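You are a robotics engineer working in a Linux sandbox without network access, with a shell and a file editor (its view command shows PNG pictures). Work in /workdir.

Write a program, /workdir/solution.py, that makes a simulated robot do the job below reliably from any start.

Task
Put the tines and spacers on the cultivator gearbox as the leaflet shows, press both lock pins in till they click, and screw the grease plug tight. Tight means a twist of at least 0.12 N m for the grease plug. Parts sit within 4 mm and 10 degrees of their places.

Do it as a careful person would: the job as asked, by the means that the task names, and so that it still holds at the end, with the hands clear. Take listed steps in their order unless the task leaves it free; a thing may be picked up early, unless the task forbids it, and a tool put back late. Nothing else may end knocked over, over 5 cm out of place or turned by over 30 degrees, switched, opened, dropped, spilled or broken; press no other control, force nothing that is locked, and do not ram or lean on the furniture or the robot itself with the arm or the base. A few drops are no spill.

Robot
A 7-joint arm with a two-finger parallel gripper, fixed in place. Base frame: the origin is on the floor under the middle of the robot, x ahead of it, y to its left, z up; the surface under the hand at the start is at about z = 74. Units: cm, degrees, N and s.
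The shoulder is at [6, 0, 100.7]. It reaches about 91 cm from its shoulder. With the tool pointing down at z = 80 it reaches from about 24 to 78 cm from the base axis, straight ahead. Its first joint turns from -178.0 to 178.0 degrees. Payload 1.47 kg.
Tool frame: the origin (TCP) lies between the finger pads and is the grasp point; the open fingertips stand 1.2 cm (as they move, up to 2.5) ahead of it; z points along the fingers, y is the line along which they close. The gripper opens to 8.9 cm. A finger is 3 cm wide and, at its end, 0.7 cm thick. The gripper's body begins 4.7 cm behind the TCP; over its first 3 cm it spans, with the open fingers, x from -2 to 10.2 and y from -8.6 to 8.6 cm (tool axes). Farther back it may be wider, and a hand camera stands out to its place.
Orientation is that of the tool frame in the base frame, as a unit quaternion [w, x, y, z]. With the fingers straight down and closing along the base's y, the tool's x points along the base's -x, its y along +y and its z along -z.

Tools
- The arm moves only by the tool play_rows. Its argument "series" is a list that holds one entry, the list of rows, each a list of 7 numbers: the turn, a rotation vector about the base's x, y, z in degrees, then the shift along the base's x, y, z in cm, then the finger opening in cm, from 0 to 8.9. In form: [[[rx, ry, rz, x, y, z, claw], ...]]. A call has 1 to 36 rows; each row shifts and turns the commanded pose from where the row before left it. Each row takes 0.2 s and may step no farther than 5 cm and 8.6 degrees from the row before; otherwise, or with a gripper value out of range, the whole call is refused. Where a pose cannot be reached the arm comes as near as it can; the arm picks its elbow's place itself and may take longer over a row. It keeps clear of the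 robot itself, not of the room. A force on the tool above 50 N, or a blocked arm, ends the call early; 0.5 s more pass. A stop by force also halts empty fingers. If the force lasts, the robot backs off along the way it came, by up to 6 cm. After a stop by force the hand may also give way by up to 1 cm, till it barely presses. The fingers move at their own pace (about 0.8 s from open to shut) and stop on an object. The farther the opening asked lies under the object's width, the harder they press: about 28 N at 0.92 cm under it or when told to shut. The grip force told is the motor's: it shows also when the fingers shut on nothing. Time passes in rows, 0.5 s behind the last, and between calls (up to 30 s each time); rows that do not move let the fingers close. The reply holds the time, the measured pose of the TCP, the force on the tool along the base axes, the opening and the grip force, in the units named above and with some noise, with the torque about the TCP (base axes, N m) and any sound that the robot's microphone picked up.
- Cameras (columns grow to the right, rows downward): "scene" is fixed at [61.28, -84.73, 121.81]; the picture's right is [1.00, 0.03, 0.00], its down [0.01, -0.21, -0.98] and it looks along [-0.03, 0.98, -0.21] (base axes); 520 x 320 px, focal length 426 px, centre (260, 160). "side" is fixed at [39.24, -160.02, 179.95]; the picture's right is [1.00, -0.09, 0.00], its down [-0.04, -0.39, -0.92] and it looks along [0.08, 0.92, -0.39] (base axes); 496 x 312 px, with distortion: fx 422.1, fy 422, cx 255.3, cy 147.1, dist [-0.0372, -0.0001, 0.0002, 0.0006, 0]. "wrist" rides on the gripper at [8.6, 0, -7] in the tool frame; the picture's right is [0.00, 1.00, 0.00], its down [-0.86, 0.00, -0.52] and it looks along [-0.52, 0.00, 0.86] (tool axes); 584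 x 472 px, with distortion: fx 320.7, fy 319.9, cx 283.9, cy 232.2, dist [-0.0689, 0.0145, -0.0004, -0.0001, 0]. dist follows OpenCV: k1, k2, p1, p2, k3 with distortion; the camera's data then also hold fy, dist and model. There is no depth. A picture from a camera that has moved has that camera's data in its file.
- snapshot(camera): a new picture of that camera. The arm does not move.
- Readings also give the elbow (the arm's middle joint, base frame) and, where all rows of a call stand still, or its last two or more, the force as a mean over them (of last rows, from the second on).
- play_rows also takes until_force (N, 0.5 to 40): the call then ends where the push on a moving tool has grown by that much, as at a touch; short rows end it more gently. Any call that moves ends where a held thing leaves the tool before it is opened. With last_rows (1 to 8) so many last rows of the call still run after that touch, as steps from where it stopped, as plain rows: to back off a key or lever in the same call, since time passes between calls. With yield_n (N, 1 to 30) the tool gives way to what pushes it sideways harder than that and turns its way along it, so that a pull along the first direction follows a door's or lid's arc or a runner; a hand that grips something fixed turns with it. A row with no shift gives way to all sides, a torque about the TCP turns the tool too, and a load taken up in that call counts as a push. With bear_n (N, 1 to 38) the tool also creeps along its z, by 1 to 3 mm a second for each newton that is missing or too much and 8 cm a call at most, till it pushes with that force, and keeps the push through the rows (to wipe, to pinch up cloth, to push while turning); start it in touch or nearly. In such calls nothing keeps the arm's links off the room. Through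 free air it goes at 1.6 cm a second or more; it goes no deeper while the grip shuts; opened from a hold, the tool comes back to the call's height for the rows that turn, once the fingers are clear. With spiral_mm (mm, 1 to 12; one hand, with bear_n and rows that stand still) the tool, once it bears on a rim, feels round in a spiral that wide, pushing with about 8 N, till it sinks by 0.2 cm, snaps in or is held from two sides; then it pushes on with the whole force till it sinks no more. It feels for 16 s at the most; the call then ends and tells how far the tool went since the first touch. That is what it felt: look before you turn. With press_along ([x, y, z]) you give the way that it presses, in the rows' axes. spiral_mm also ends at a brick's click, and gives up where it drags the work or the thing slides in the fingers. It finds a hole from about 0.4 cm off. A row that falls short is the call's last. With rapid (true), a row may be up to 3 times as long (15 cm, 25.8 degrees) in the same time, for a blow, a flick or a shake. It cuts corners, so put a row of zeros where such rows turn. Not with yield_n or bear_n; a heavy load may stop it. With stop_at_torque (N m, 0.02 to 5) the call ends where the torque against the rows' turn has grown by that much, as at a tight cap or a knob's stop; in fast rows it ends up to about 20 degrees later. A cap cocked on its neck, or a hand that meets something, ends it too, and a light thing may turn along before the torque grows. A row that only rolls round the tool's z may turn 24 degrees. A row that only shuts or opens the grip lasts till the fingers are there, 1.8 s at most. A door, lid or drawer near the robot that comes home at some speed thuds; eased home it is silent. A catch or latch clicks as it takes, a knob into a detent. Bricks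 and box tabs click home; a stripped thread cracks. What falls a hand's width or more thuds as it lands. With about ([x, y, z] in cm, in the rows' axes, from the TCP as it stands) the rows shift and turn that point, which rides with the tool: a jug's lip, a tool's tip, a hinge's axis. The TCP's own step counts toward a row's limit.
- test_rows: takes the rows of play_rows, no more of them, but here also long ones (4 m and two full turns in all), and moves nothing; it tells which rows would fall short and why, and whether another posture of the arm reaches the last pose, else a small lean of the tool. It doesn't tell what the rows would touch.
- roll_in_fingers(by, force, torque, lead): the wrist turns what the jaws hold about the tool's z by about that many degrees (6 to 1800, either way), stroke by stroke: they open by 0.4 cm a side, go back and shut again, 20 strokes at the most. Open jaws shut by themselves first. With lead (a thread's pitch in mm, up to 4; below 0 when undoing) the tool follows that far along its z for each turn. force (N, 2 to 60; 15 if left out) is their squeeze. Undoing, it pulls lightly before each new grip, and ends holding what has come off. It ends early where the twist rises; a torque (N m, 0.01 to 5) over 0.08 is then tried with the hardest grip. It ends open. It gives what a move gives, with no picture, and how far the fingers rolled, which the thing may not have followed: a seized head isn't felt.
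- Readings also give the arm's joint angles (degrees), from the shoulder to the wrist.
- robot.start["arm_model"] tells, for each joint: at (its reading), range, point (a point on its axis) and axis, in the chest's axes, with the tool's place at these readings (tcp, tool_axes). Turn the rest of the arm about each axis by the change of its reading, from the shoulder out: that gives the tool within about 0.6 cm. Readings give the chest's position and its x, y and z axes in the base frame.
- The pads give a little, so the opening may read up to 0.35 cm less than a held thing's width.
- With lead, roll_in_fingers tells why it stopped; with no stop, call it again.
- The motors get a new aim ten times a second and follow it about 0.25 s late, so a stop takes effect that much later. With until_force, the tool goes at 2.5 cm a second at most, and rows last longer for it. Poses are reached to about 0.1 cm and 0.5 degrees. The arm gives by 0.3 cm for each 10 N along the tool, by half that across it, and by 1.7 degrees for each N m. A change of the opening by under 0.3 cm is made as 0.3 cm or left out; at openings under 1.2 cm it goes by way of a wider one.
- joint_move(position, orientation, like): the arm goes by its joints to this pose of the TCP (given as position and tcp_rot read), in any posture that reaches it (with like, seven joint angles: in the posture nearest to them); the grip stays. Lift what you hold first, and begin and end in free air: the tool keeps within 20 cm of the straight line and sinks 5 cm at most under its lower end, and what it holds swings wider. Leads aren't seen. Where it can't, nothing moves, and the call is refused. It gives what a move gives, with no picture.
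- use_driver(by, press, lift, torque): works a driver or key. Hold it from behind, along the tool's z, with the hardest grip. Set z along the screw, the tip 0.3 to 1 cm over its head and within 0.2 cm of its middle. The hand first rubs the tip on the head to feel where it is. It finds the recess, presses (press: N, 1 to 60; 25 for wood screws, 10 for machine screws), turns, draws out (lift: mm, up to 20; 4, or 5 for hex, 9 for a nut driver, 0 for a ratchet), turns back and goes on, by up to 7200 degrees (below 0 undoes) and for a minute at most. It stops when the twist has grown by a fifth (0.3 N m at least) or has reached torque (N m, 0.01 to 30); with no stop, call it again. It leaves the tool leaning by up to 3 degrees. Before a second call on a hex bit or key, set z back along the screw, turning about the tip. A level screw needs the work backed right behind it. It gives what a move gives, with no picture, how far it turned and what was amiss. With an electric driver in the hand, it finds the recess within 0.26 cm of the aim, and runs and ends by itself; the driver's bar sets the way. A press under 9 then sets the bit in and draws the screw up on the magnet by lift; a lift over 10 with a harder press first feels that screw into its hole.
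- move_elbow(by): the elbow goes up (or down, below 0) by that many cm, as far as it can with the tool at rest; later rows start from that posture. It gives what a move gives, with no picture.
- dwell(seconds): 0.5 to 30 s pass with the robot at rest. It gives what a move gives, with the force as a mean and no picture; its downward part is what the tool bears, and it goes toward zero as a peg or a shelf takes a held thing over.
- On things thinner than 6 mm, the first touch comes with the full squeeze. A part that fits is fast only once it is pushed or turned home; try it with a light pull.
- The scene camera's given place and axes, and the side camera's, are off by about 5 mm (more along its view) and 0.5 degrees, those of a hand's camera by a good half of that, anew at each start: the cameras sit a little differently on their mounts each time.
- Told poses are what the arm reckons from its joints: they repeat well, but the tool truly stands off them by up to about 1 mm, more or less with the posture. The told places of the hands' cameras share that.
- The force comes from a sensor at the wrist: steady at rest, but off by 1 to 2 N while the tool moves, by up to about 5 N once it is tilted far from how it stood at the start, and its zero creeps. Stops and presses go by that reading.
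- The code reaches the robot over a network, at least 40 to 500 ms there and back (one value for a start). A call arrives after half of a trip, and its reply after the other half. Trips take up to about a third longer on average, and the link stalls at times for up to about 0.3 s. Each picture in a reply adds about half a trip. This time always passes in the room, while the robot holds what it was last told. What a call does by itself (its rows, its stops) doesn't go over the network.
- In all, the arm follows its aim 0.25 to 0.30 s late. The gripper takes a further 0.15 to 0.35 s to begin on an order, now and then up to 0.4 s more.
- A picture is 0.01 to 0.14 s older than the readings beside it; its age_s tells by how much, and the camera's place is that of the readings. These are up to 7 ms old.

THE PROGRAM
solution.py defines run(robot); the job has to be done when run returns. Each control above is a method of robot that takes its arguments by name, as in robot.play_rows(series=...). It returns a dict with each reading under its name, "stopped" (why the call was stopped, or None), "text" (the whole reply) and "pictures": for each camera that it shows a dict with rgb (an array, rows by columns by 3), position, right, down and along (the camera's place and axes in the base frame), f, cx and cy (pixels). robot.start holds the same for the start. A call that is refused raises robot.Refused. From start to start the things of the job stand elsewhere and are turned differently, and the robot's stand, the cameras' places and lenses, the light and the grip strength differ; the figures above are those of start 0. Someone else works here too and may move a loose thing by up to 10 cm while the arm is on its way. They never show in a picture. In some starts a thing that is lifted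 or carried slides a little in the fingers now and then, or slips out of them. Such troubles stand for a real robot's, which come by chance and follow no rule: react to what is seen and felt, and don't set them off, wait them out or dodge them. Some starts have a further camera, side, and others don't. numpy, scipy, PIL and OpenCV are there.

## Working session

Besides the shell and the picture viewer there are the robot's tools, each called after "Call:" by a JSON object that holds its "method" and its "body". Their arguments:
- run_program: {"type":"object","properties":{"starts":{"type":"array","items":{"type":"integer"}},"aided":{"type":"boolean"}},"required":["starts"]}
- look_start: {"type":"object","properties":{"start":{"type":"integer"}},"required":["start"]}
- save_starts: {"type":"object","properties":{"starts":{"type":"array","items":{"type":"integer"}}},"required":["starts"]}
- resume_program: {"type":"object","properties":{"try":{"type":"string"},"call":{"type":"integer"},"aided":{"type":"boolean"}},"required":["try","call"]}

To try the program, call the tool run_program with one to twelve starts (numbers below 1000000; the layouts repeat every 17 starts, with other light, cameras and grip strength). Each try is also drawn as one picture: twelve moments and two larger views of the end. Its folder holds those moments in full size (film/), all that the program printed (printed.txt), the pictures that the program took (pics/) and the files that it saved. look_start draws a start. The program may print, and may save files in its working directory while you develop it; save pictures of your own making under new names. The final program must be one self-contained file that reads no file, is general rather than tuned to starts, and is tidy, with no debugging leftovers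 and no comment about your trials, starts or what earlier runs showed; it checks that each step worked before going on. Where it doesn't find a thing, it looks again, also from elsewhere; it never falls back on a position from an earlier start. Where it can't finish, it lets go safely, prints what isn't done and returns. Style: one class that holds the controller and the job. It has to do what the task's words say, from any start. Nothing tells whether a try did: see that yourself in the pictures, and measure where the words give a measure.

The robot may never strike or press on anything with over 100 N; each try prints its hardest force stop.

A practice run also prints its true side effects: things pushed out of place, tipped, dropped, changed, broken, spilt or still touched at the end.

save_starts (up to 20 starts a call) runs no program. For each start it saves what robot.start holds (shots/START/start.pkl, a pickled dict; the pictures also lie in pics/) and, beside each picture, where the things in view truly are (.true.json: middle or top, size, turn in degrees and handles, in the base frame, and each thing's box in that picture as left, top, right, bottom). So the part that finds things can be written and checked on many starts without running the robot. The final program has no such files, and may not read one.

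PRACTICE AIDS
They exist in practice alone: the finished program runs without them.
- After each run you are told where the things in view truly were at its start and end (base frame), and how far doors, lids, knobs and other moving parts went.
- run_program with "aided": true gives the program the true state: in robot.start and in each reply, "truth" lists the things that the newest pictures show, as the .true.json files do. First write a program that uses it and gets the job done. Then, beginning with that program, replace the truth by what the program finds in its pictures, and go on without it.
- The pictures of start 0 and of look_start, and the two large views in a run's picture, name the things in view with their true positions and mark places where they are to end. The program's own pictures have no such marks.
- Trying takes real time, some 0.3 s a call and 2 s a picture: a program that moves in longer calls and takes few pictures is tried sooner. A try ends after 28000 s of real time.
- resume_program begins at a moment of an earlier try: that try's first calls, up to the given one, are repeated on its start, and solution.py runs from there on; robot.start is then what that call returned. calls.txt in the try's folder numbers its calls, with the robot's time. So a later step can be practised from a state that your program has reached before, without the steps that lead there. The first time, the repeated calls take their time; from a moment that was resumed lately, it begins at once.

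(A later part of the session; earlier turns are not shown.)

```bash
cd /workdir && ls && wc -l src/* && cat mk.sh && cat t43.py
```

```text
ba.py
base.py
crop.py
dev.py
e1.py
e2.py
e3.py
e4.py
e5.py
e6.py
e7.py
e8.py
e9.py
ed.py
geo.py
k1.py
mk.sh
mon.py
ov.py
pics
pk.py
runs
shots
solution.py
src
src_old
src_v2
src_v3
src_v4
start0
t1.py
t10.py
t11.py
t12.py
t13.py
t14.py
t15.py
t16.py
t17.py
t18.py
t19.py
t2.py
t20.py
t21.py
t22.py
t23.py
t24.py
t25.py
t26.py
t27.py
t28.py
t29.py
t3.py
t30.py
t31.py
t4.py
t40.py
t41.py
t42.py
t43.py
t44.py
t45.py
t46.py
t5.py
t6.py
t7.py
t8.py
t9.py
t_cal.py
t_cal2.py
t_peg.py
t_plan.py
tab.py
v
z1.py
  367 src/00_head.py
  267 src/10_motion.py
  167 src/20_vision.py
  286 src/22_parts.py
  126 src/30_plan.py
  286 src/40_job.py
    1 src/cfg.py
   24 src/exp.py
    9 src/res.py
   85 src/stub.py
   10 src/surv.py
 1628 total
#!/bin/bash
cd /workdir; cat src/[0-9]*.py $@ > solution.py
from dev import *
from multiprocessing import Pool
def state(L):
    c=[r for r in sorted(glob.glob('runs/019_start*')+glob.glob('runs/02[0-9]_start*')+glob.glob('runs/0[3-9]*_start*')) if int(r.split('start')[1])%17==L and glob.glob(r+'/007_locate*')]
    if not c:
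        if L!=7: return None
        r='runs/015_start24'; a=blank(pickle.load(open('shots/7/start.pkl','rb'))); a.origin,a.axes,a.mount=pickle.load(open(r+'/cal.p','rb'))
        for p,q in zip(a.parts[12:],pickle.load(open(r+'/pegs.p','rb'))): p.pose=q
        return a
    a,v=load(glob.glob(c[-1]+'/007_locate*')[0])
    for q in a.parts: q.missed=[]; q.examined=False; q.moves=0
    return a
def steps(a,p,early):
    out=''
    for n in range(6):
        pl,fits=a.choose(p,a.obstacles_in_turn(p) if early else a.obstacles(p))
        if not pl: return out+'NONE'
        if fits: return out+'%.1f'%pl.cost
        out+='(%.1f%s)'%(pl.cost,' sw%d'%pl.take.swing if pl.take.swing else ''); p.pose=pl.place; p.moves+=1
    return out+'LOOP'
def one(L):
    a=state(L)
    if a is None: return '%d no data'%L
    s='L%2d pegs '%L+' '.join(steps(a,p,True) for p in a.parts[12:])+' |'
    for p in a.parts[:12]:
        if p.kind!='tine' and 'stand' in sys.argv:
            best=[q for c,q in a.rest_places(p) if abs(q[1][2,0])>0.9]; p.pose=best[0] if best else p.pose
        s+=' '+steps(a,p,False); p.pose=(p.seat,np.eye(3)); p.mounted=True
    return s
if __name__=='__main__':
    with Pool(2) as P:
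        for s in P.imap(one,range(17)): print(s,flush=True)
```

```bash
cd /workdir && cat src/00_head.py src/10_motion.py
```

```text
"""Assemble the cultivator gearbox: caps, spacers, tines and collars, two lock pins, the grease plug.

Lengths are in cm, angles in degrees. All poses are in the board frame: its origin is on the kit
board under the middle of the shaft, x runs along the shaft, y away from the robot, z up.
A pose is a pair (position, rotation matrix). A part's own x is its axis.
"""
from types import SimpleNamespace

import cv2
import numpy as np
from scipy.optimize import least_squares
from scipy.spatial import ConvexHull, cKDTree
from scipy.spatial.transform import Rotation

X, Y, Z = np.eye(3)
FINGERS_DOWN = np.diag([1.0, -1.0, -1.0])
BOARD_HEIGHT = 75.0
SHAFT_Z, SHAFT_END, SHAFT_FLAT = 11.0, 16.6, 11.7
PIN_X, BOSS_TOP = 15.55, 16.4

# Each kind of part as cylinders (radius, from, to) along its axis; the first one is gripped.
SHAPES = {
    "dust cap": [(2.3, -0.6, 0.6)],
    "short spacer": [(1.35, -0.8, 0.8)],
    "long spacer": [(1.35, -1.5, 1.5)],
    "end collar": [(1.7, -0.5, 0.5)],
    "tine": [(1.45, -1.2, 1.2), (3.97, -0.15, 0.15)],
    "lock pin": [(0.635, -0.95, 0.95), (0.225, 0.95, 3.15)],
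    "grease plug": [(1.24, -0.65, 0.65), (0.4, 0.65, 1.55)],
}
COLOURS = {"dust cap": ["black"], "short spacer": ["brass"], "long spacer": ["steel"], "end collar": ["blue"], "tine": ["red"],
           "lock pin": ["yellow", "steel"], "grease plug": ["black"]}
ALIKE = {"black": ("black", "steel", "wood"), "steel": ("black", "steel", "wood"), "brass": ("brass", "yellow", "wood"),
         "yellow": ("brass", "yellow"), "blue": ("blue",), "red": ("red",)}
# The score from which on a part counts as found.
SURE = {"dust cap": 0.52, "short spacer": 0.4, "long spacer": 0.36, "end collar": 0.52, "tine": 0.35, "lock pin": 0.36, "grease plug": 0.55}
BORE = 1.0
# Sections of a tine's arm (radius, half width, sideways bend), and each arm's turn; the flat of its bore faces z.
TINE_ARM = [(3.6, 1.37, 0.0), (6.42, 0.9, 0.0), (8.52, 0.45, 1.1)]
TINE_TURNS = [2.4 + 60 * k for k in range(6)]
PEGS = ("lock pin", "grease plug")
# The leaflet's steps for each side: kind, its middle in the kit, its |x| on the shaft.
STACK = [
    ("dust cap", (18.5, -13, 2.3), 3.6),
    ("short spacer", (24.5, -13, 1.35), 5.0),
    ("tine", (27.5, 2.4, 7.7), 7.0),
    ("long spacer", (31.25, -13, 1.35), 9.7),
    ("tine", (36.5, 2.4, 7.7), 12.4),
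    ("end collar", (37.8, -13, 1.7), 14.1),
]
# The middle of a tine that leans against the front of the inner holder.
LEANING = (26.9, -0.9, 7.4)
# Holes that mark the board's place: middle and half sizes.
HOLES = [((x, 0, SHAFT_FLAT), (0.39, 0.275)) for x in (PIN_X, -PIN_X)] + [((x, -13, 2.4), (0.3, 0.3)) for x in (10, -10)]
HOLES += [((0, 0, BOSS_TOP), (0.55, 0.55)), ((0, -13, 1.3), (0.54, 0.54))]
# What stands fixed: boxes (middle, half sizes) and rods (from, to, radius).
HOLDERS = [((x, 2.4, 3.8), (1.05, 1.85, 3.8)) for x in (27.5, -27.5, 36.5, -36.5)]
BOXES = [((0, 0, 4), (2.2, 2.4, 3.2)), ((0, -13, 0.6), (1.1, 1.1, 0.65))]
BOXES += [((x, -13, 1.2), (0.85, 0.85, 1.15)) for x in (10, -10)] + HOLDERS
CRADLES = [((side * x + dx, y + dy, 0.2), half) for kind, (x, y, _), _ in STACK if kind != "tine" for side in (1, -1)
           for radius, _, end in SHAPES[kind] for s in (1, -1)
           for dx, dy, half in ((s * (end + 0.25), 0, (0.15, 0.6, 0.2)), (0, s * (0.7 + 0.37 * radius), (end, 0.2, 0.2)))]
RODS = [((-2.4, 0, SHAFT_Z), (2.4, 0, SHAFT_Z), 4.2), ((-3, 0, SHAFT_Z), (3, 0, SHAFT_Z), 1.8),
        ((-SHAFT_END, 0, SHAFT_Z), (SHAFT_END, 0, SHAFT_Z), 0.9), ((0, 0, 14), (0, 0, BOSS_TOP), 1.1),
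        ((0, 2.5, 12.7), (0, 7.6, 16.1), 1.75), ((0, 7.6, 16.1), (0, 9.3, 17.3), 0.6)]
# Places of the tool and the angles of hand() from which the kit is surveyed, and further ones for a search.
SURVEY = [((0, -12, 36), (90, -31, 0)), ((-14, -11, 25), (90, -31, 0)), ((-12, -8, 25), (180, -10, 20)),
          ((14, -11, 25), (90, -31, 0)), ((12, -8, 25), (0, -10, 20))]
SEARCH = SURVEY + [((side * x, y, 25), (90, tilt, 0)) for x, y, tilt in ((32, -14, -31), (13, 3, -31), (30, -2, -40)) for side in (1, -1)]
# How far a pose is in doubt along and about three axes: lying on a level, anyhow, and between the fingers.
ON_LEVEL = np.array([1, 1, 0.01, 0.1, 0.1, 25])
ANYHOW = np.array([0.8, 0.8, 0.8, 12, 12, 20])
IN_HAND = np.array([0.3, 0.06, 0.6, 1, 9, 1])


def turn(axis, degrees):
    return Rotation.from_rotvec(np.multiply(axis, degrees), degrees=True).as_matrix()


def rotvec(R):
    return Rotation.from_matrix(R).as_rotvec(degrees=True)


def unit(v):
    return v / (np.linalg.norm(v, axis=-1, keepdims=True) + 1e-12)


def angle(a, b):
    return np.degrees(np.arccos(np.clip(np.dot(a, b), -1, 1)))


def frame_along(axis):
    """A rotation whose x is the axis and whose y is level."""
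    y = unit(np.cross(Z, axis)) if abs(axis[2]) < 0.999 else unit(Y - axis * axis[1])
    return np.column_stack([axis, y, np.cross(axis, y)])


def hand(heading, tilt=0.0, roll=0.0):
    """Fingers down with the camera's side at the heading; then leant to that side, and to the robot."""
    return turn(X, roll) @ turn(Z, heading) @ turn(Y, tilt) @ FINGERS_DOWN


def fingertip(opening):
    """How far the fingertips stand ahead of the TCP."""
    return np.sqrt(30.25 - (opening / 2 - 0.9) ** 2) - 2.99


def between(a, b, count):
    """That many poses in even steps after pose a, the last one being b."""
    swing = rotvec(b[1] @ a[1].T)
    return [(a[0] + (b[0] - a[0]) * t, turn(swing, t) @ a[1]) for t in np.arange(1, count + 1) / count]


def steps_between(a, b, length, degrees):
    return int(np.ceil(max(np.linalg.norm(b[0] - a[0]) / length, np.linalg.norm(rotvec(b[1] @ a[1].T)) / degrees, 1)))


def grid(*ranges, step):
    axes = [np.linspace(lo, hi, int(np.ceil((hi - lo) / step)) + 1) for lo, hi in ranges]
    return np.stack(np.meshgrid(*axes, indexing="ij"), -1).reshape(-1, len(ranges))


def cylinder_points(radius, start, end, step=0.35):
    """Points on the surface of a cylinder along x."""
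    profile = [(x, radius) for x in grid((start, end), step=step)[:, 0]]
    profile += [(x, r) for x in (start, end) for r in np.arange(radius - step, 0, -step)]
    rings = []
    for x, r in profile:
        t = np.linspace(0, 2 * np.pi, max(6, int(2 * np.pi * r / step)), endpoint=False)
        rings.append(np.column_stack([np.full_like(t, x), r * np.cos(t), r * np.sin(t)]))
    return np.vstack(rings)


def prism(radius, start, end, sides=20):
    t = np.arange(sides) * 2 * np.pi / sides
    return np.array([(x, radius * np.cos(a), radius * np.sin(a)) for x in (start, end) for a in t])


def part_pieces(kind):
    """The corners of the convex pieces that make up a part."""
    pieces = [prism(*piece) for piece in SHAPES[kind]]
    if kind == "tine":
        for k, degrees in enumerate(TINE_TURNS):
            for span in (TINE_ARM[:2], TINE_ARM[1:]):
                corners = [(face * 0.15 - bend * (-1) ** k, r, edge * half) for r, half, bend in span
                           for edge, face in ((-1, -1), (-1, 1), (1, 1), (1, -1))]
                pieces.append(corners @ turn(X, degrees).T)
    return pieces


def part_points(kind):
    points = [cylinder_points(*piece) for piece in SHAPES[kind]]
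    for corners in part_pieces(kind)[len(points):]:
        for section in np.linspace(corners[:4], corners[4:], 7):
            points += list(np.linspace(section[:2], section[:1:-1], 5))
    return np.vstack(points)


def seen_edges(kind, eye):
    """Points on the rims and outlines of a part that an eye sees, and the edges' directions, all in the part's frame."""
    pieces, points, along = SHAPES[kind][:1 if kind == "tine" else 2], [], []
    bores = [] if kind in PEGS else [(BORE, *pieces[0][1:])]
    for radius, start, end in pieces + bores:
        t = np.linspace(0, 2 * np.pi, int(8 + 16 * radius), endpoint=False)
        points += [np.column_stack([0 * t + x, radius * np.cos(t), radius * np.sin(t)]) for x in (start, end)]
        along += [np.column_stack([0 * t, -np.sin(t), np.cos(t)])] * 2
    for (radius, start, end), side in ((piece, side) for piece in pieces for side in (1, -1) if np.hypot(*eye[1:]) > piece[0]):
        t, x = np.arctan2(eye[2], eye[1]) + side * np.arccos(radius / np.hypot(*eye[1:])), np.arange(start + 0.15, end - 0.1, 0.25)
        points.append(np.column_stack([x, 0 * x + radius * np.cos(t), 0 * x + radius * np.sin(t)]))
        along.append(np.tile(X, (len(x), 1)))
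    plates = part_pieces(kind)[len(pieces):]
    for corners in plates[1:]:
        for start, shares in ((corners[:4], (0.2, 0.5, 0.8)), (np.roll(corners[4:], 1, axis=0), (0.3, 0.7))):
            points += [start + t * (corners[4:] - start) for t in shares]
            along += [unit(corners[4:] - start)] * len(shares)
    points, along = np.vstack(points), np.vstack(along)
    sight = points[:, None] + unit(eye - points)[:, None] * np.geomspace(0.1, 5, 24)[:, None]
    x, r = sight[..., 0], np.hypot(sight[..., 1], sight[..., 2])
    solid = np.any([(r < radius - 0.005) & (x > start) & (x < end) for radius, start, end in pieces], axis=0)
    seen = ~(solid & (r > BORE * len(bores))).any(1)
    for planes in (ConvexHull(corners).equations for corners in plates):
        out, rate = points @ planes[:, :3].T + planes[:, 3] + 0.01, unit(eye - points) @ planes[:, :3].T + 1e-9
        seen &= np.where(rate < 0, -out / rate, 0).max(1) > np.where(rate > 0, -out / rate, 99).min(1)
    return points[seen], along[seen]


def fixed_points():
    points = []
    for middle, half in BOXES + CRADLES:
        box = grid(*[(-h, h) for h in half], step=0.4)
        points.append(middle + box[(abs(box) > np.array(half) - 0.01).any(1)])
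    for start, end, radius in RODS:
        axis = np.subtract(end, start)
        points.append(start + cylinder_points(radius, 0, np.linalg.norm(axis), 0.5) @ frame_along(unit(axis)).T)
    for x, y, z in ((41, -18, 0), (41, 14, 0), (13, -7, 1), (13, 7, 1)):
        points.append(grid((-x, x), (y, y), (z, z), step=0.4))
    leaflet = grid((-28, 24), (22, 22), (-1, 26), step=2.0)
    leaflet[:, 1] += 0.45 * leaflet[:, 2]
    return np.vstack(points + [leaflet])


def fixtures():
    """What stands fixed, as convex pieces with their colours."""
    pieces = [(middle + grid(*[(-h, h) for h in half], step=20), "wood") for middle, half in BOXES]
    pieces += [(start + prism(radius, 0, np.linalg.norm(axis)) @ frame_along(unit(axis)).T, "steel")
               for start, end, radius in RODS for axis in [np.subtract(end, start)]]
    plate, label = grid((-13.1, 13.1), (-7.1, 7.1), (0, 1), step=30), grid((-6.7, 6.7), (11.3, 13.5), (0, 0), step=30)
    return pieces + [(plate, "blue"), (pieces[0][0], "blue"), (label, "steel")]


def resting_turns(kind):
    """For each way in which a part may come to rest, rotations all round."""
    leans = {"tine": (90, 60, 30, 0), "lock pin": (0, -90), "grease plug": (0, 43, 90, -90)}.get(kind, (0, 90))
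    headings = range(0, 360 if kind in PEGS + ("tine",) else 180, 30)
    return [[turn(Z, heading) @ turn(Y, lean) @ turn(X, spin) for heading in (headings if abs(lean) < 90 else [0])
             for spin in (range(0, 120, 20) if kind == "tine" else [0])] for lean in leans]


def floor_height(points):
    """The height of the plug's seat, the gearbox's foot plate, the board or the table under each point."""
    x, y = np.abs(points[..., 0]), points[..., 1]
    levels = [(np.hypot(x, y) < 0.55, BOSS_TOP - 0.4), (np.hypot(x, y) < 1.1, BOSS_TOP),
              ((x < 13) & (abs(y) < 7), 1.0), ((x < 41) & (y > -18) & (y < 14), 0.0)]
    return np.select(*zip(*levels), -1.0)


def set_down(points, pose):
    """The pose let down, or lifted, till the part with these points touches what it is over."""
    placed = pose[0] + points @ pose[1].T
    return pose[0] - (placed[:, 2] - floor_height(placed)).min() * Z, pose[1]


def settled(points, pose):
    """The pose tipped a little, to where the part lies lowest."""
    across = frame_along(pose[1][:, 0])[:, 1]
    for tips in (np.arange(-15, 16, 3), np.arange(-2, 2.1, 0.5)):
        pose = min((set_down(points, (pose[0], turn(across, tip) @ pose[1])) for tip in tips), key=lambda tipped: tipped[0][2])
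    return pose


def sunk(points):
    """How deep the points reach into the fixed blocks."""
    return max((half - abs(points - middle)).min(1).max() for middle, half in BOXES)


def new_hold(at, R, width, back=4.0):
    """A part's pose (at, R) in the tool frame, the fingers' opening, and how far the hand stands back before and after."""
    return SimpleNamespace(at=np.array(at), R=R, width=width, back=back)


def backed_off(pose, hold):
    return pose[0] - hold.back * pose[1][:, 2], pose[1]


def round_hold(kind, slant, corner, along, beyond, piece=0):
    """A hold on a cylinder whose axis makes an angle with the fingers. The point of the fingertips' edge
    at x = corner lies that far along the axis, and beyond it."""
    R, width = turn(Y, slant - 90), 2 * SHAPES[kind][piece][0]
    return new_hold((corner, 0, fingertip(width)) - R @ (along, 0, beyond), R, width)


def round_holds(kind):
    """The holds that a ring or a peg can be fitted with, and those that only serve to move it."""
    radius, start, end = SHAPES[kind][0]
    reach = min(radius - 0.16, max(0.8, 0.6 * radius), 1.1)
    standing = [(slant, 1.5, min(end - 0.15, 0.8), beyond) for slant, beyond in ((45, 0), (35, -0.15), (55, 0.15))]
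    upright = [(0, corner, min(end - 0.12, 0.8), 0) for corner in (0, 0.8)] + [(18, 1.5, min(end - 0.12, 0.8), -0.6)]
    if kind == "lock pin":
        fitting = [(slant, -1.5, along, reach) for along in (-0.25, 0.25) for slant in (45, 60, 35)] + upright[:1]
        others = [(90, 0, along, reach) for along in (0, 0.9, -0.9, 1.6, -1.6)]
        others += [(90 + s * tilt, 1.5 * s, s * along, reach)
                   for tilt, along in ((15, 0.8), (15, 0), (15, 1.6), (30, 0.4), (45, 0.2)) for s in (1, -1)]
        others += [(*grip, reach, 1) for grip in ((90, 0, 2.9), (90, 0, 3.5), (75, -1.5, 1.6), (75, -1.5, 2.1), (60, -1.5, 1.9),
                                                  (45, -1.5, 2.4), (105, 1.5, 4.0), (120, 1.5, 3.2))]
    elif kind == "grease plug":
        fitting = upright + [(45, -1.5, -0.3, 1.05), (60, -1.5, -0.2, 0.9), (35, -1.5, -0.6, 1.05), (40, 1.5, 0.9, -0.3)]
        others = [(90, 0, along, beyond) for beyond in (reach, 0.35) for along in (0, 1.1, -1.1)]
        others += [(90 + s * tilt, 1.5 * s, s * 0.4, 0.9) for tilt in (20, 40) for s in (1, -1)]
        others += [(135, -1.5, -0.5, 0), (180, 0, -0.5, 0)]
    else:
        fitting = [(80 if kind == "end collar" else 90, 1.5, min(end - 0.15, 0.4), reach)] + standing
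        others = [(90, 0, 0, reach), (65, -1.5, -0.3, reach), (62, 1.5, end - 0.15, -0.2), (55, 1.5, end - 0.15, -0.5)]
        others += upright
    fitting, others = ([round_hold(kind, *grip) for grip in grips] for grips in (fitting, others))
    if kind in PEGS:
        length = SHAPES[kind][1][2] - start
        others += [new_hold((x, -start - length / 2, fingertip(length) - reach), turn(Z, 90), length) for x in (0, 1.0, -1.0)]
< truncated lines 288-360 >
...  vote = np.maximum(np.minimum((red - np.interp(light, [-2.6, -1.8], [0.2, 0.5])) / 0.2, (blue + 0.4) / 0.1), np.minimum(-(light + 2.6) / 0.5, 0))
    elif colour in ("blue", "deep blue"):
        vote = np.minimum((blue - 0.36) / 0.1, (blue - red - (0.6 if colour == "blue" else 1.25)) / 0.15)
    else:
        vote = np.minimum((-blue - (0.33 if colour == "brass" else np.interp(light, [-2, -1.3], [0.35, 0.7]))) / 0.15, (0.7 - red) / 0.1)
    return np.clip(vote, -1, 1).astype(np.float32)


class Assembler:
    """Drives the arm, looks through its cameras and does the job."""

    def __init__(self, robot):
        self.robot, self.reply = robot, robot.start
        self.opening = min(robot.start["width"], 8.9)
        self.heard = ""
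        self.origin, self.axes = np.array([0, 0, BOARD_HEIGHT]), np.eye(3)
        self.mount = np.zeros(6)
        self.read_arm_model(robot.start)
        self.fixed, self.fixtures = fixed_points(), fixtures()
        self.points = {kind: part_points(kind) for kind in SHAPES}
        self.pieces = {kind: part_pieces(kind) for kind in SHAPES}
        self.holds = {kind: part_holds(kind) for kind in SHAPES}
        self.wood = np.full(3, 150.0)
        self.held, self.knocked = None, False
        self.parts = [self.new_part(kind, side, (side * x, 0, SHAFT_Z), (np.multiply(place, (side, 1, 1)), np.eye(3)))
                      for kind, place, x in STACK for side in (1, -1)]
        self.parts += [self.new_part("lock pin", side, (side * PIN_X, 0, SHAFT_FLAT + 0.95)) for side in (1, -1)]
        self.parts += [self.new_part("grease plug", 0, (0, 0, BOSS_TOP + 1.15))]

    @staticmethod
    def new_part(kind, side, seat, home=None):
        """A part meets its shaft or hole at mouth, and goes the way from there to its seat.

        pose is where it lies (None if unknown), last where it was before that, hold how the fingers have it,
        missed the tool's poses in which they did not get it, examined whether it was seen from near and from two sides."""
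        if kind in PEGS:
            way, mouth = -Z, (*seat[:2], (SHAFT_FLAT if side else BOSS_TOP) + SHAPES[kind][1][2])
        else:
            way, mouth = -side * X, (side * (SHAFT_END + SHAPES[kind][0][2]), *seat[1:])
        return SimpleNamespace(name={1: "right ", -1: "left ", 0: ""}[side] + kind, kind=kind, side=side, way=way,
                               mouth=np.array(mouth), seat=np.array(seat), home=home, pose=home, last=home,
                               hold=None, missed=[], moves=0, examined=False, mounted=False, done=False)

    # ---------------------------------------------------------------- the arm

    def read_arm_model(self, start):
        model, chest = start["arm_model"], np.array(start["chest axes"]).T
        self.joint_zero, self.joint_range = np.array(model["at"]), np.array(model["range"])
        self.joint_points = np.array(model["point"]) @ chest.T + start["chest position"]
        self.joint_axes = unit(np.array(model["axis"]) @ chest.T)
        self.tool_zero = (chest @ model["tcp"] + start["chest position"],
                          Rotation.from_matrix(chest @ np.array(model["tool_axes"]).T).as_matrix())

    def forward(self, joints):
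        """The tool's pose in the base frame and its Jacobian."""
        R, shift, points, axes = np.eye(3), np.zeros(3), [], []
        for point, axis, M in zip(self.joint_points, self.joint_axes, turn(self.joint_axes, (joints - self.joint_zero)[:, None])):
            points.append(R @ point + shift)
            axes.append(R @ axis)
            shift, R = shift + R @ (point - M @ point), R @ M
        position = R @ self.tool_zero[0] + shift
        return position, R @ self.tool_zero[1], np.vstack([np.cross(axes, position - points).T, 20 * np.transpose(axes)])

    def posture(self, pose):
        """Joint angles for a pose with the elbow up, or None where it is out of reach."""
        position, R = self.origin + self.axes @ pose[0], self.axes @ pose[1]
        x, y, _ = position - 20 * R[:, 2] - self.joint_points[0]
        bearing, heading = np.degrees(np.arctan2([y, R[1, 0] + R[0, 1]], [x, R[0, 0] - R[1, 1]]))
        joints = np.array([bearing, 20, 0, 100, 0, 50, (bearing - heading + 180) % 360 - 180])
        for n in range(40):
            stiffness = np.array([0, 0.05, 1, 0, 0.3, 0, 0]) * min(1, 0.7 ** (n - 12))
            reached, turned, J = self.forward(joints)
            error = np.r_[position - reached, 20 * np.radians(rotvec(R @ turned.T))]
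            step = np.degrees(np.linalg.solve(J.T @ J + np.diag(stiffness + 2), J.T @ error - stiffness * np.radians(joints)))
            joints = np.clip(joints + step * min(1, 20 / abs(step).max()), self.joint_range[:, 0] + 4, self.joint_range[:, 1] - 4)
            if np.linalg.norm(error) < 0.1:
                return joints
        return None

    def strain(self, pose):
        """How awkward a pose is for the arm: 0 when easy, infinite when out of reach."""
        joints = self.posture(pose)
        if joints is None:
            return np.inf
        elbow, wrist, roll = joints[3], joints[5], abs(joints[6])
        if not 38 < elbow < 162:
            return np.inf
        return max(0, 58 - elbow) / 20 + max(0, elbow - 148) / 12 + max(0, 32 - wrist) / 20 + max(0, roll - 150) / 20

    def call(self, control, **arguments):
        """Use a control of the robot; returns why it stopped, if it did. Raises if a carried part is gone."""
        try:
            self.reply = getattr(self.robot, control)(**arguments)
        except self.robot.Refused as refusal:
            raise RuntimeError("the robot refused a move: %s" % refusal) from refusal
        self.heard += " " + str(self.reply.get("heard", ""))
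        if self.held and (self.reply["width"] < 0.12 or "left the tool" in (self.reply["stopped"] or "")):
            self.held.pose, self.held.last, self.held = None, self.held_pose(), None
            raise RuntimeError("it slipped out of the fingers")
        return self.reply["stopped"]

    @staticmethod
    def lose(part):
        part.pose, part.last = None, part.pose or part.last

    @property
    def pose(self):
        w, x, y, z = self.reply["tcp_rot"]
        return (self.axes.T @ (self.reply["position"] - self.origin),
                self.axes.T @ Rotation.from_quat([x, y, z, w]).as_matrix())

    @property
    def holds_tine(self):
        return self.held is not None and self.held.kind == "tine"

    @property
    def force(self):
        return self.axes.T @ self.reply["wrist_force"]

    def play(self, rows, **options):
        """Play rows of (turn, shift) in the board frame; returns why they stopped, if they did."""
        rows = [[*self.axes @ swing, *self.axes @ shift, self.opening] for swing, shift in rows]
        for first in range(0, len(rows), 36):
            if self.call("play_rows", series=[np.array(rows[first:first + 36]).tolist()], **options):
                return self.reply["stopped"]
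        return None

    def move(self, *poses, step=4.0, **options):
        """Go in straight lines through the poses."""
        rows, last = [], self.pose
        for pose in poses:
            count, swing, shift = steps_between(last, pose, step, 7.5), rotvec(pose[1] @ last[1].T), pose[0] - last[0]
            rows += [(swing / count, shift / count)] * count * int(np.linalg.norm([swing, shift]) > 1e-6)
            last = pose
        return self.play(rows, **options)

    def shift(self, by, **options):
        position, R = self.pose
        return self.move((position + by, R), **options)

    def rest(self, rows=1, **options):
        return self.play([(np.zeros(3), np.zeros(3))] * rows, **options)

    def settle_at(self, pose):
        """Go to a near pose and take out what the arm misses it by."""
        for _ in range(3):
            self.move(pose, step=2.0)
            self.rest()
            if np.linalg.norm(self.pose[0] - pose[0]) < 0.07:
                break

    def set_fingers(self, opening):
        self.opening = float(np.clip(opening, 0, 8.9))
        self.rest()
        return self.reply["width"]

    # ---------------------------------------------------------------- room to move

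    def obstacles(self, *left_out):
        parts = [p for p in self.parts if p.pose is not None and p is not self.held and not any(p is q for q in left_out)]
        return np.vstack([self.fixed] + [p.pose[0] + self.points[p.kind] @ p.pose[1].T for p in parts])

    @staticmethod
    def headroom(pose, opening):
        """The hand's least height over the board or the table."""
        corners = pose[0] + hand_corners(opening) @ pose[1].T
        return (corners[:, 2] - floor_height(corners)).min()

    @staticmethod
    def clearance(pose, opening, obstacles):
        """The hand's least distance from the obstacles."""
        local = (obstacles - pose[0]) @ pose[1]
        local = local[(abs(local[:, 0] - 3) < 10) & (abs(local[:, 1]) < 11) & (local[:, 2] < 5)]
        return hand_gap(local, opening).min(initial=2.5)

    def room_along(self, poses):
        """Step by step along a way: how much room the hand and what it holds have, and the pose."""
        obstacles = self.obstacles()
        tree = cKDTree(obstacles) if self.held else None
        for a, b in zip(poses, poses[1:]):
            for pose in between(a, b, steps_between(a, b, 1.2, 6)):
                room = min(self.headroom(pose, self.opening), self.clearance(pose, self.opening, obstacles))
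                if self.held:
                    position, R = self.held_pose(pose)
                    points = position + self.points[self.held.kind][::3] @ R.T
                    room = min(room, tree.query(points, distance_upper_bound=2)[0].min(), (points[:, 2] - floor_height(points)).min())
                yield room, pose

    def way_clearance(self, poses):
        return min(room for room, _ in self.room_along(poses))

    def way_out(self):
        """The poses that bring a held tine free of its holder, or of what it lies under or against."""
        (position, R), (middle, turned) = self.pose, self.held_pose()
        in_slot = abs(turned[0, 0]) > 0.95 and any((abs(middle - holder) < (0.8, 9, 13)).all() for holder, _ in HOLDERS)
        asides = [np.zeros(3)] + [turn(Z, heading) @ (far, 0, 1) for far in (3, 7, 11) for heading in range(0, 360, 45) if not in_slot]
        ways = [list(self.room_along([(position + step, R) for step in (0 * Z, aside, aside + 11 * Z)]))
                for aside in asides if self.strain((position + aside + 2 * Z, R)) < np.inf or not aside.any()]
        way = min(ways, key=lambda way: sum(0.02 + max(0, 1 - room) ** 2 for room, _ in way))
        return [pose for _, pose in way[:2 + max([n for n, (room, _) in enumerate(way) if room < 1] + [0])]]

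    def held_pose(self, pose=None):
        position, R = pose or self.pose
        return position + R @ self.held.hold.at, R @ self.held.hold.R

    def raised(self, pose, height):
        """The pose lifted to a height and, where the arm needs it, drawn in or out till it is in reach."""
        position = np.r_[pose[0][:2], max(pose[0][2], height)]
        inward = unit((self.axes.T @ (self.joint_points[0] - self.origin) - position) * (1, 1, 0))
        for way in (0, 3, -3, 6, -6, 9, 12, 16, 20):
            if self.strain((position + way * inward, pose[1])) < 2.5:
                return position + way * inward, pose[1]
        return position, pose[1]

    def way_to(self, goal, turns=()):
        """The lowest way from here to the goal that is clear, else the clearest; the hand passes through the turns."""
        start, best = self.pose, (-np.inf, None)
        enough = min(1.2, self.way_clearance([start, start]) - 0.1, self.way_clearance([goal, goal]) - 0.1)
        for back, height in ((back, height) for back in (0, 9) for height in (-np.inf, *range(9, 38, 4))):
            ends = [(position - back * R[:, 2], R) for position, R in (start, goal)]
            a, b = (self.raised(pose, height) if height > pose[0][2] else pose for pose in ends)
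            way = [ends[0], a] + [(a[0] + (b[0] - a[0]) * n / (len(turns) + 1), R) for n, R in enumerate(turns, 1)] + [b, ends[1], goal]
            room = self.way_clearance([start] + way)
            if room > best[0]:
                best = (room, way)
            if room >= enough:
                break
        return best[1]

    def travel(self, goal, opening=None):
        """Go from one free pose to another. Where the arm needs a new posture, it takes that high up."""
        joints, now = self.posture(goal), np.array(self.reply["joint angles"])
        if joints is None:
            raise RuntimeError("a pose is out of reach")
        if opening is not None and opening < self.opening:
            self.set_fingers(opening)
        count = int(abs(joints - now)[4:].max() // 50)
        turns = [self.axes.T @ self.forward(now + (joints - now) * n / (count + 1))[1] for n in range(1, count + 1)]
        if abs(joints - now)[2] > 50 or not self.arrives(*self.way_to(goal, turns)):
            height = 35 if self.holds_tine else 26
            self.free_move(*self.way_to(self.raised(self.pose, height)))
            self.swing_to(self.raised(goal, height), turns)
            self.free_move(*self.way_to(goal))
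        if opening is not None and opening != self.opening:
            self.set_fingers(opening)

    def arrives(self, *poses, step=3.0):
        """Move where nothing should be met; False if the arm cannot get there as it stands."""
        def there():
            return np.linalg.norm(self.pose[0] - poses[-1][0]) < 0.6 and np.linalg.norm(rotvec(self.pose[1] @ poses[-1][1].T)) < 4

        stopped = self.move(*poses, step=step, **({"until_force": 10} if self.holds_tine else {}))
        if stopped and ("force" in stopped or "blocked" in stopped):
            self.knocked = True
            raise RuntimeError("the arm met something: " + stopped)
        if not there() and steps_between(self.pose, poses[-1], 3, 10) == 1:
            self.move(poses[-1], step=1.0, until_force=10)
        return there()

    def free_move(self, *poses, step=3.0):
        if not self.arrives(*poses, step=step):
            raise RuntimeError("the arm fell short of a pose")

    def swing_to(self, pose, turns=()):
        """Go to a high pose by the joints, or through the turns where the robot finds no such way."""
        joints, (x, y, z, w) = self.posture(pose), Rotation.from_matrix(self.axes @ pose[1]).as_quat().tolist()
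        held = self.held
        try:
            self.call("joint_move", position=(self.origin + self.axes @ pose[0]).tolist(), orientation=[w, x, y, z],
                      like=self.reply["joint angles"] if joints is None else joints.tolist())
        except RuntimeError:
            if held is not self.held:
                raise
            self.free_move(*self.way_to(pose, turns))
```

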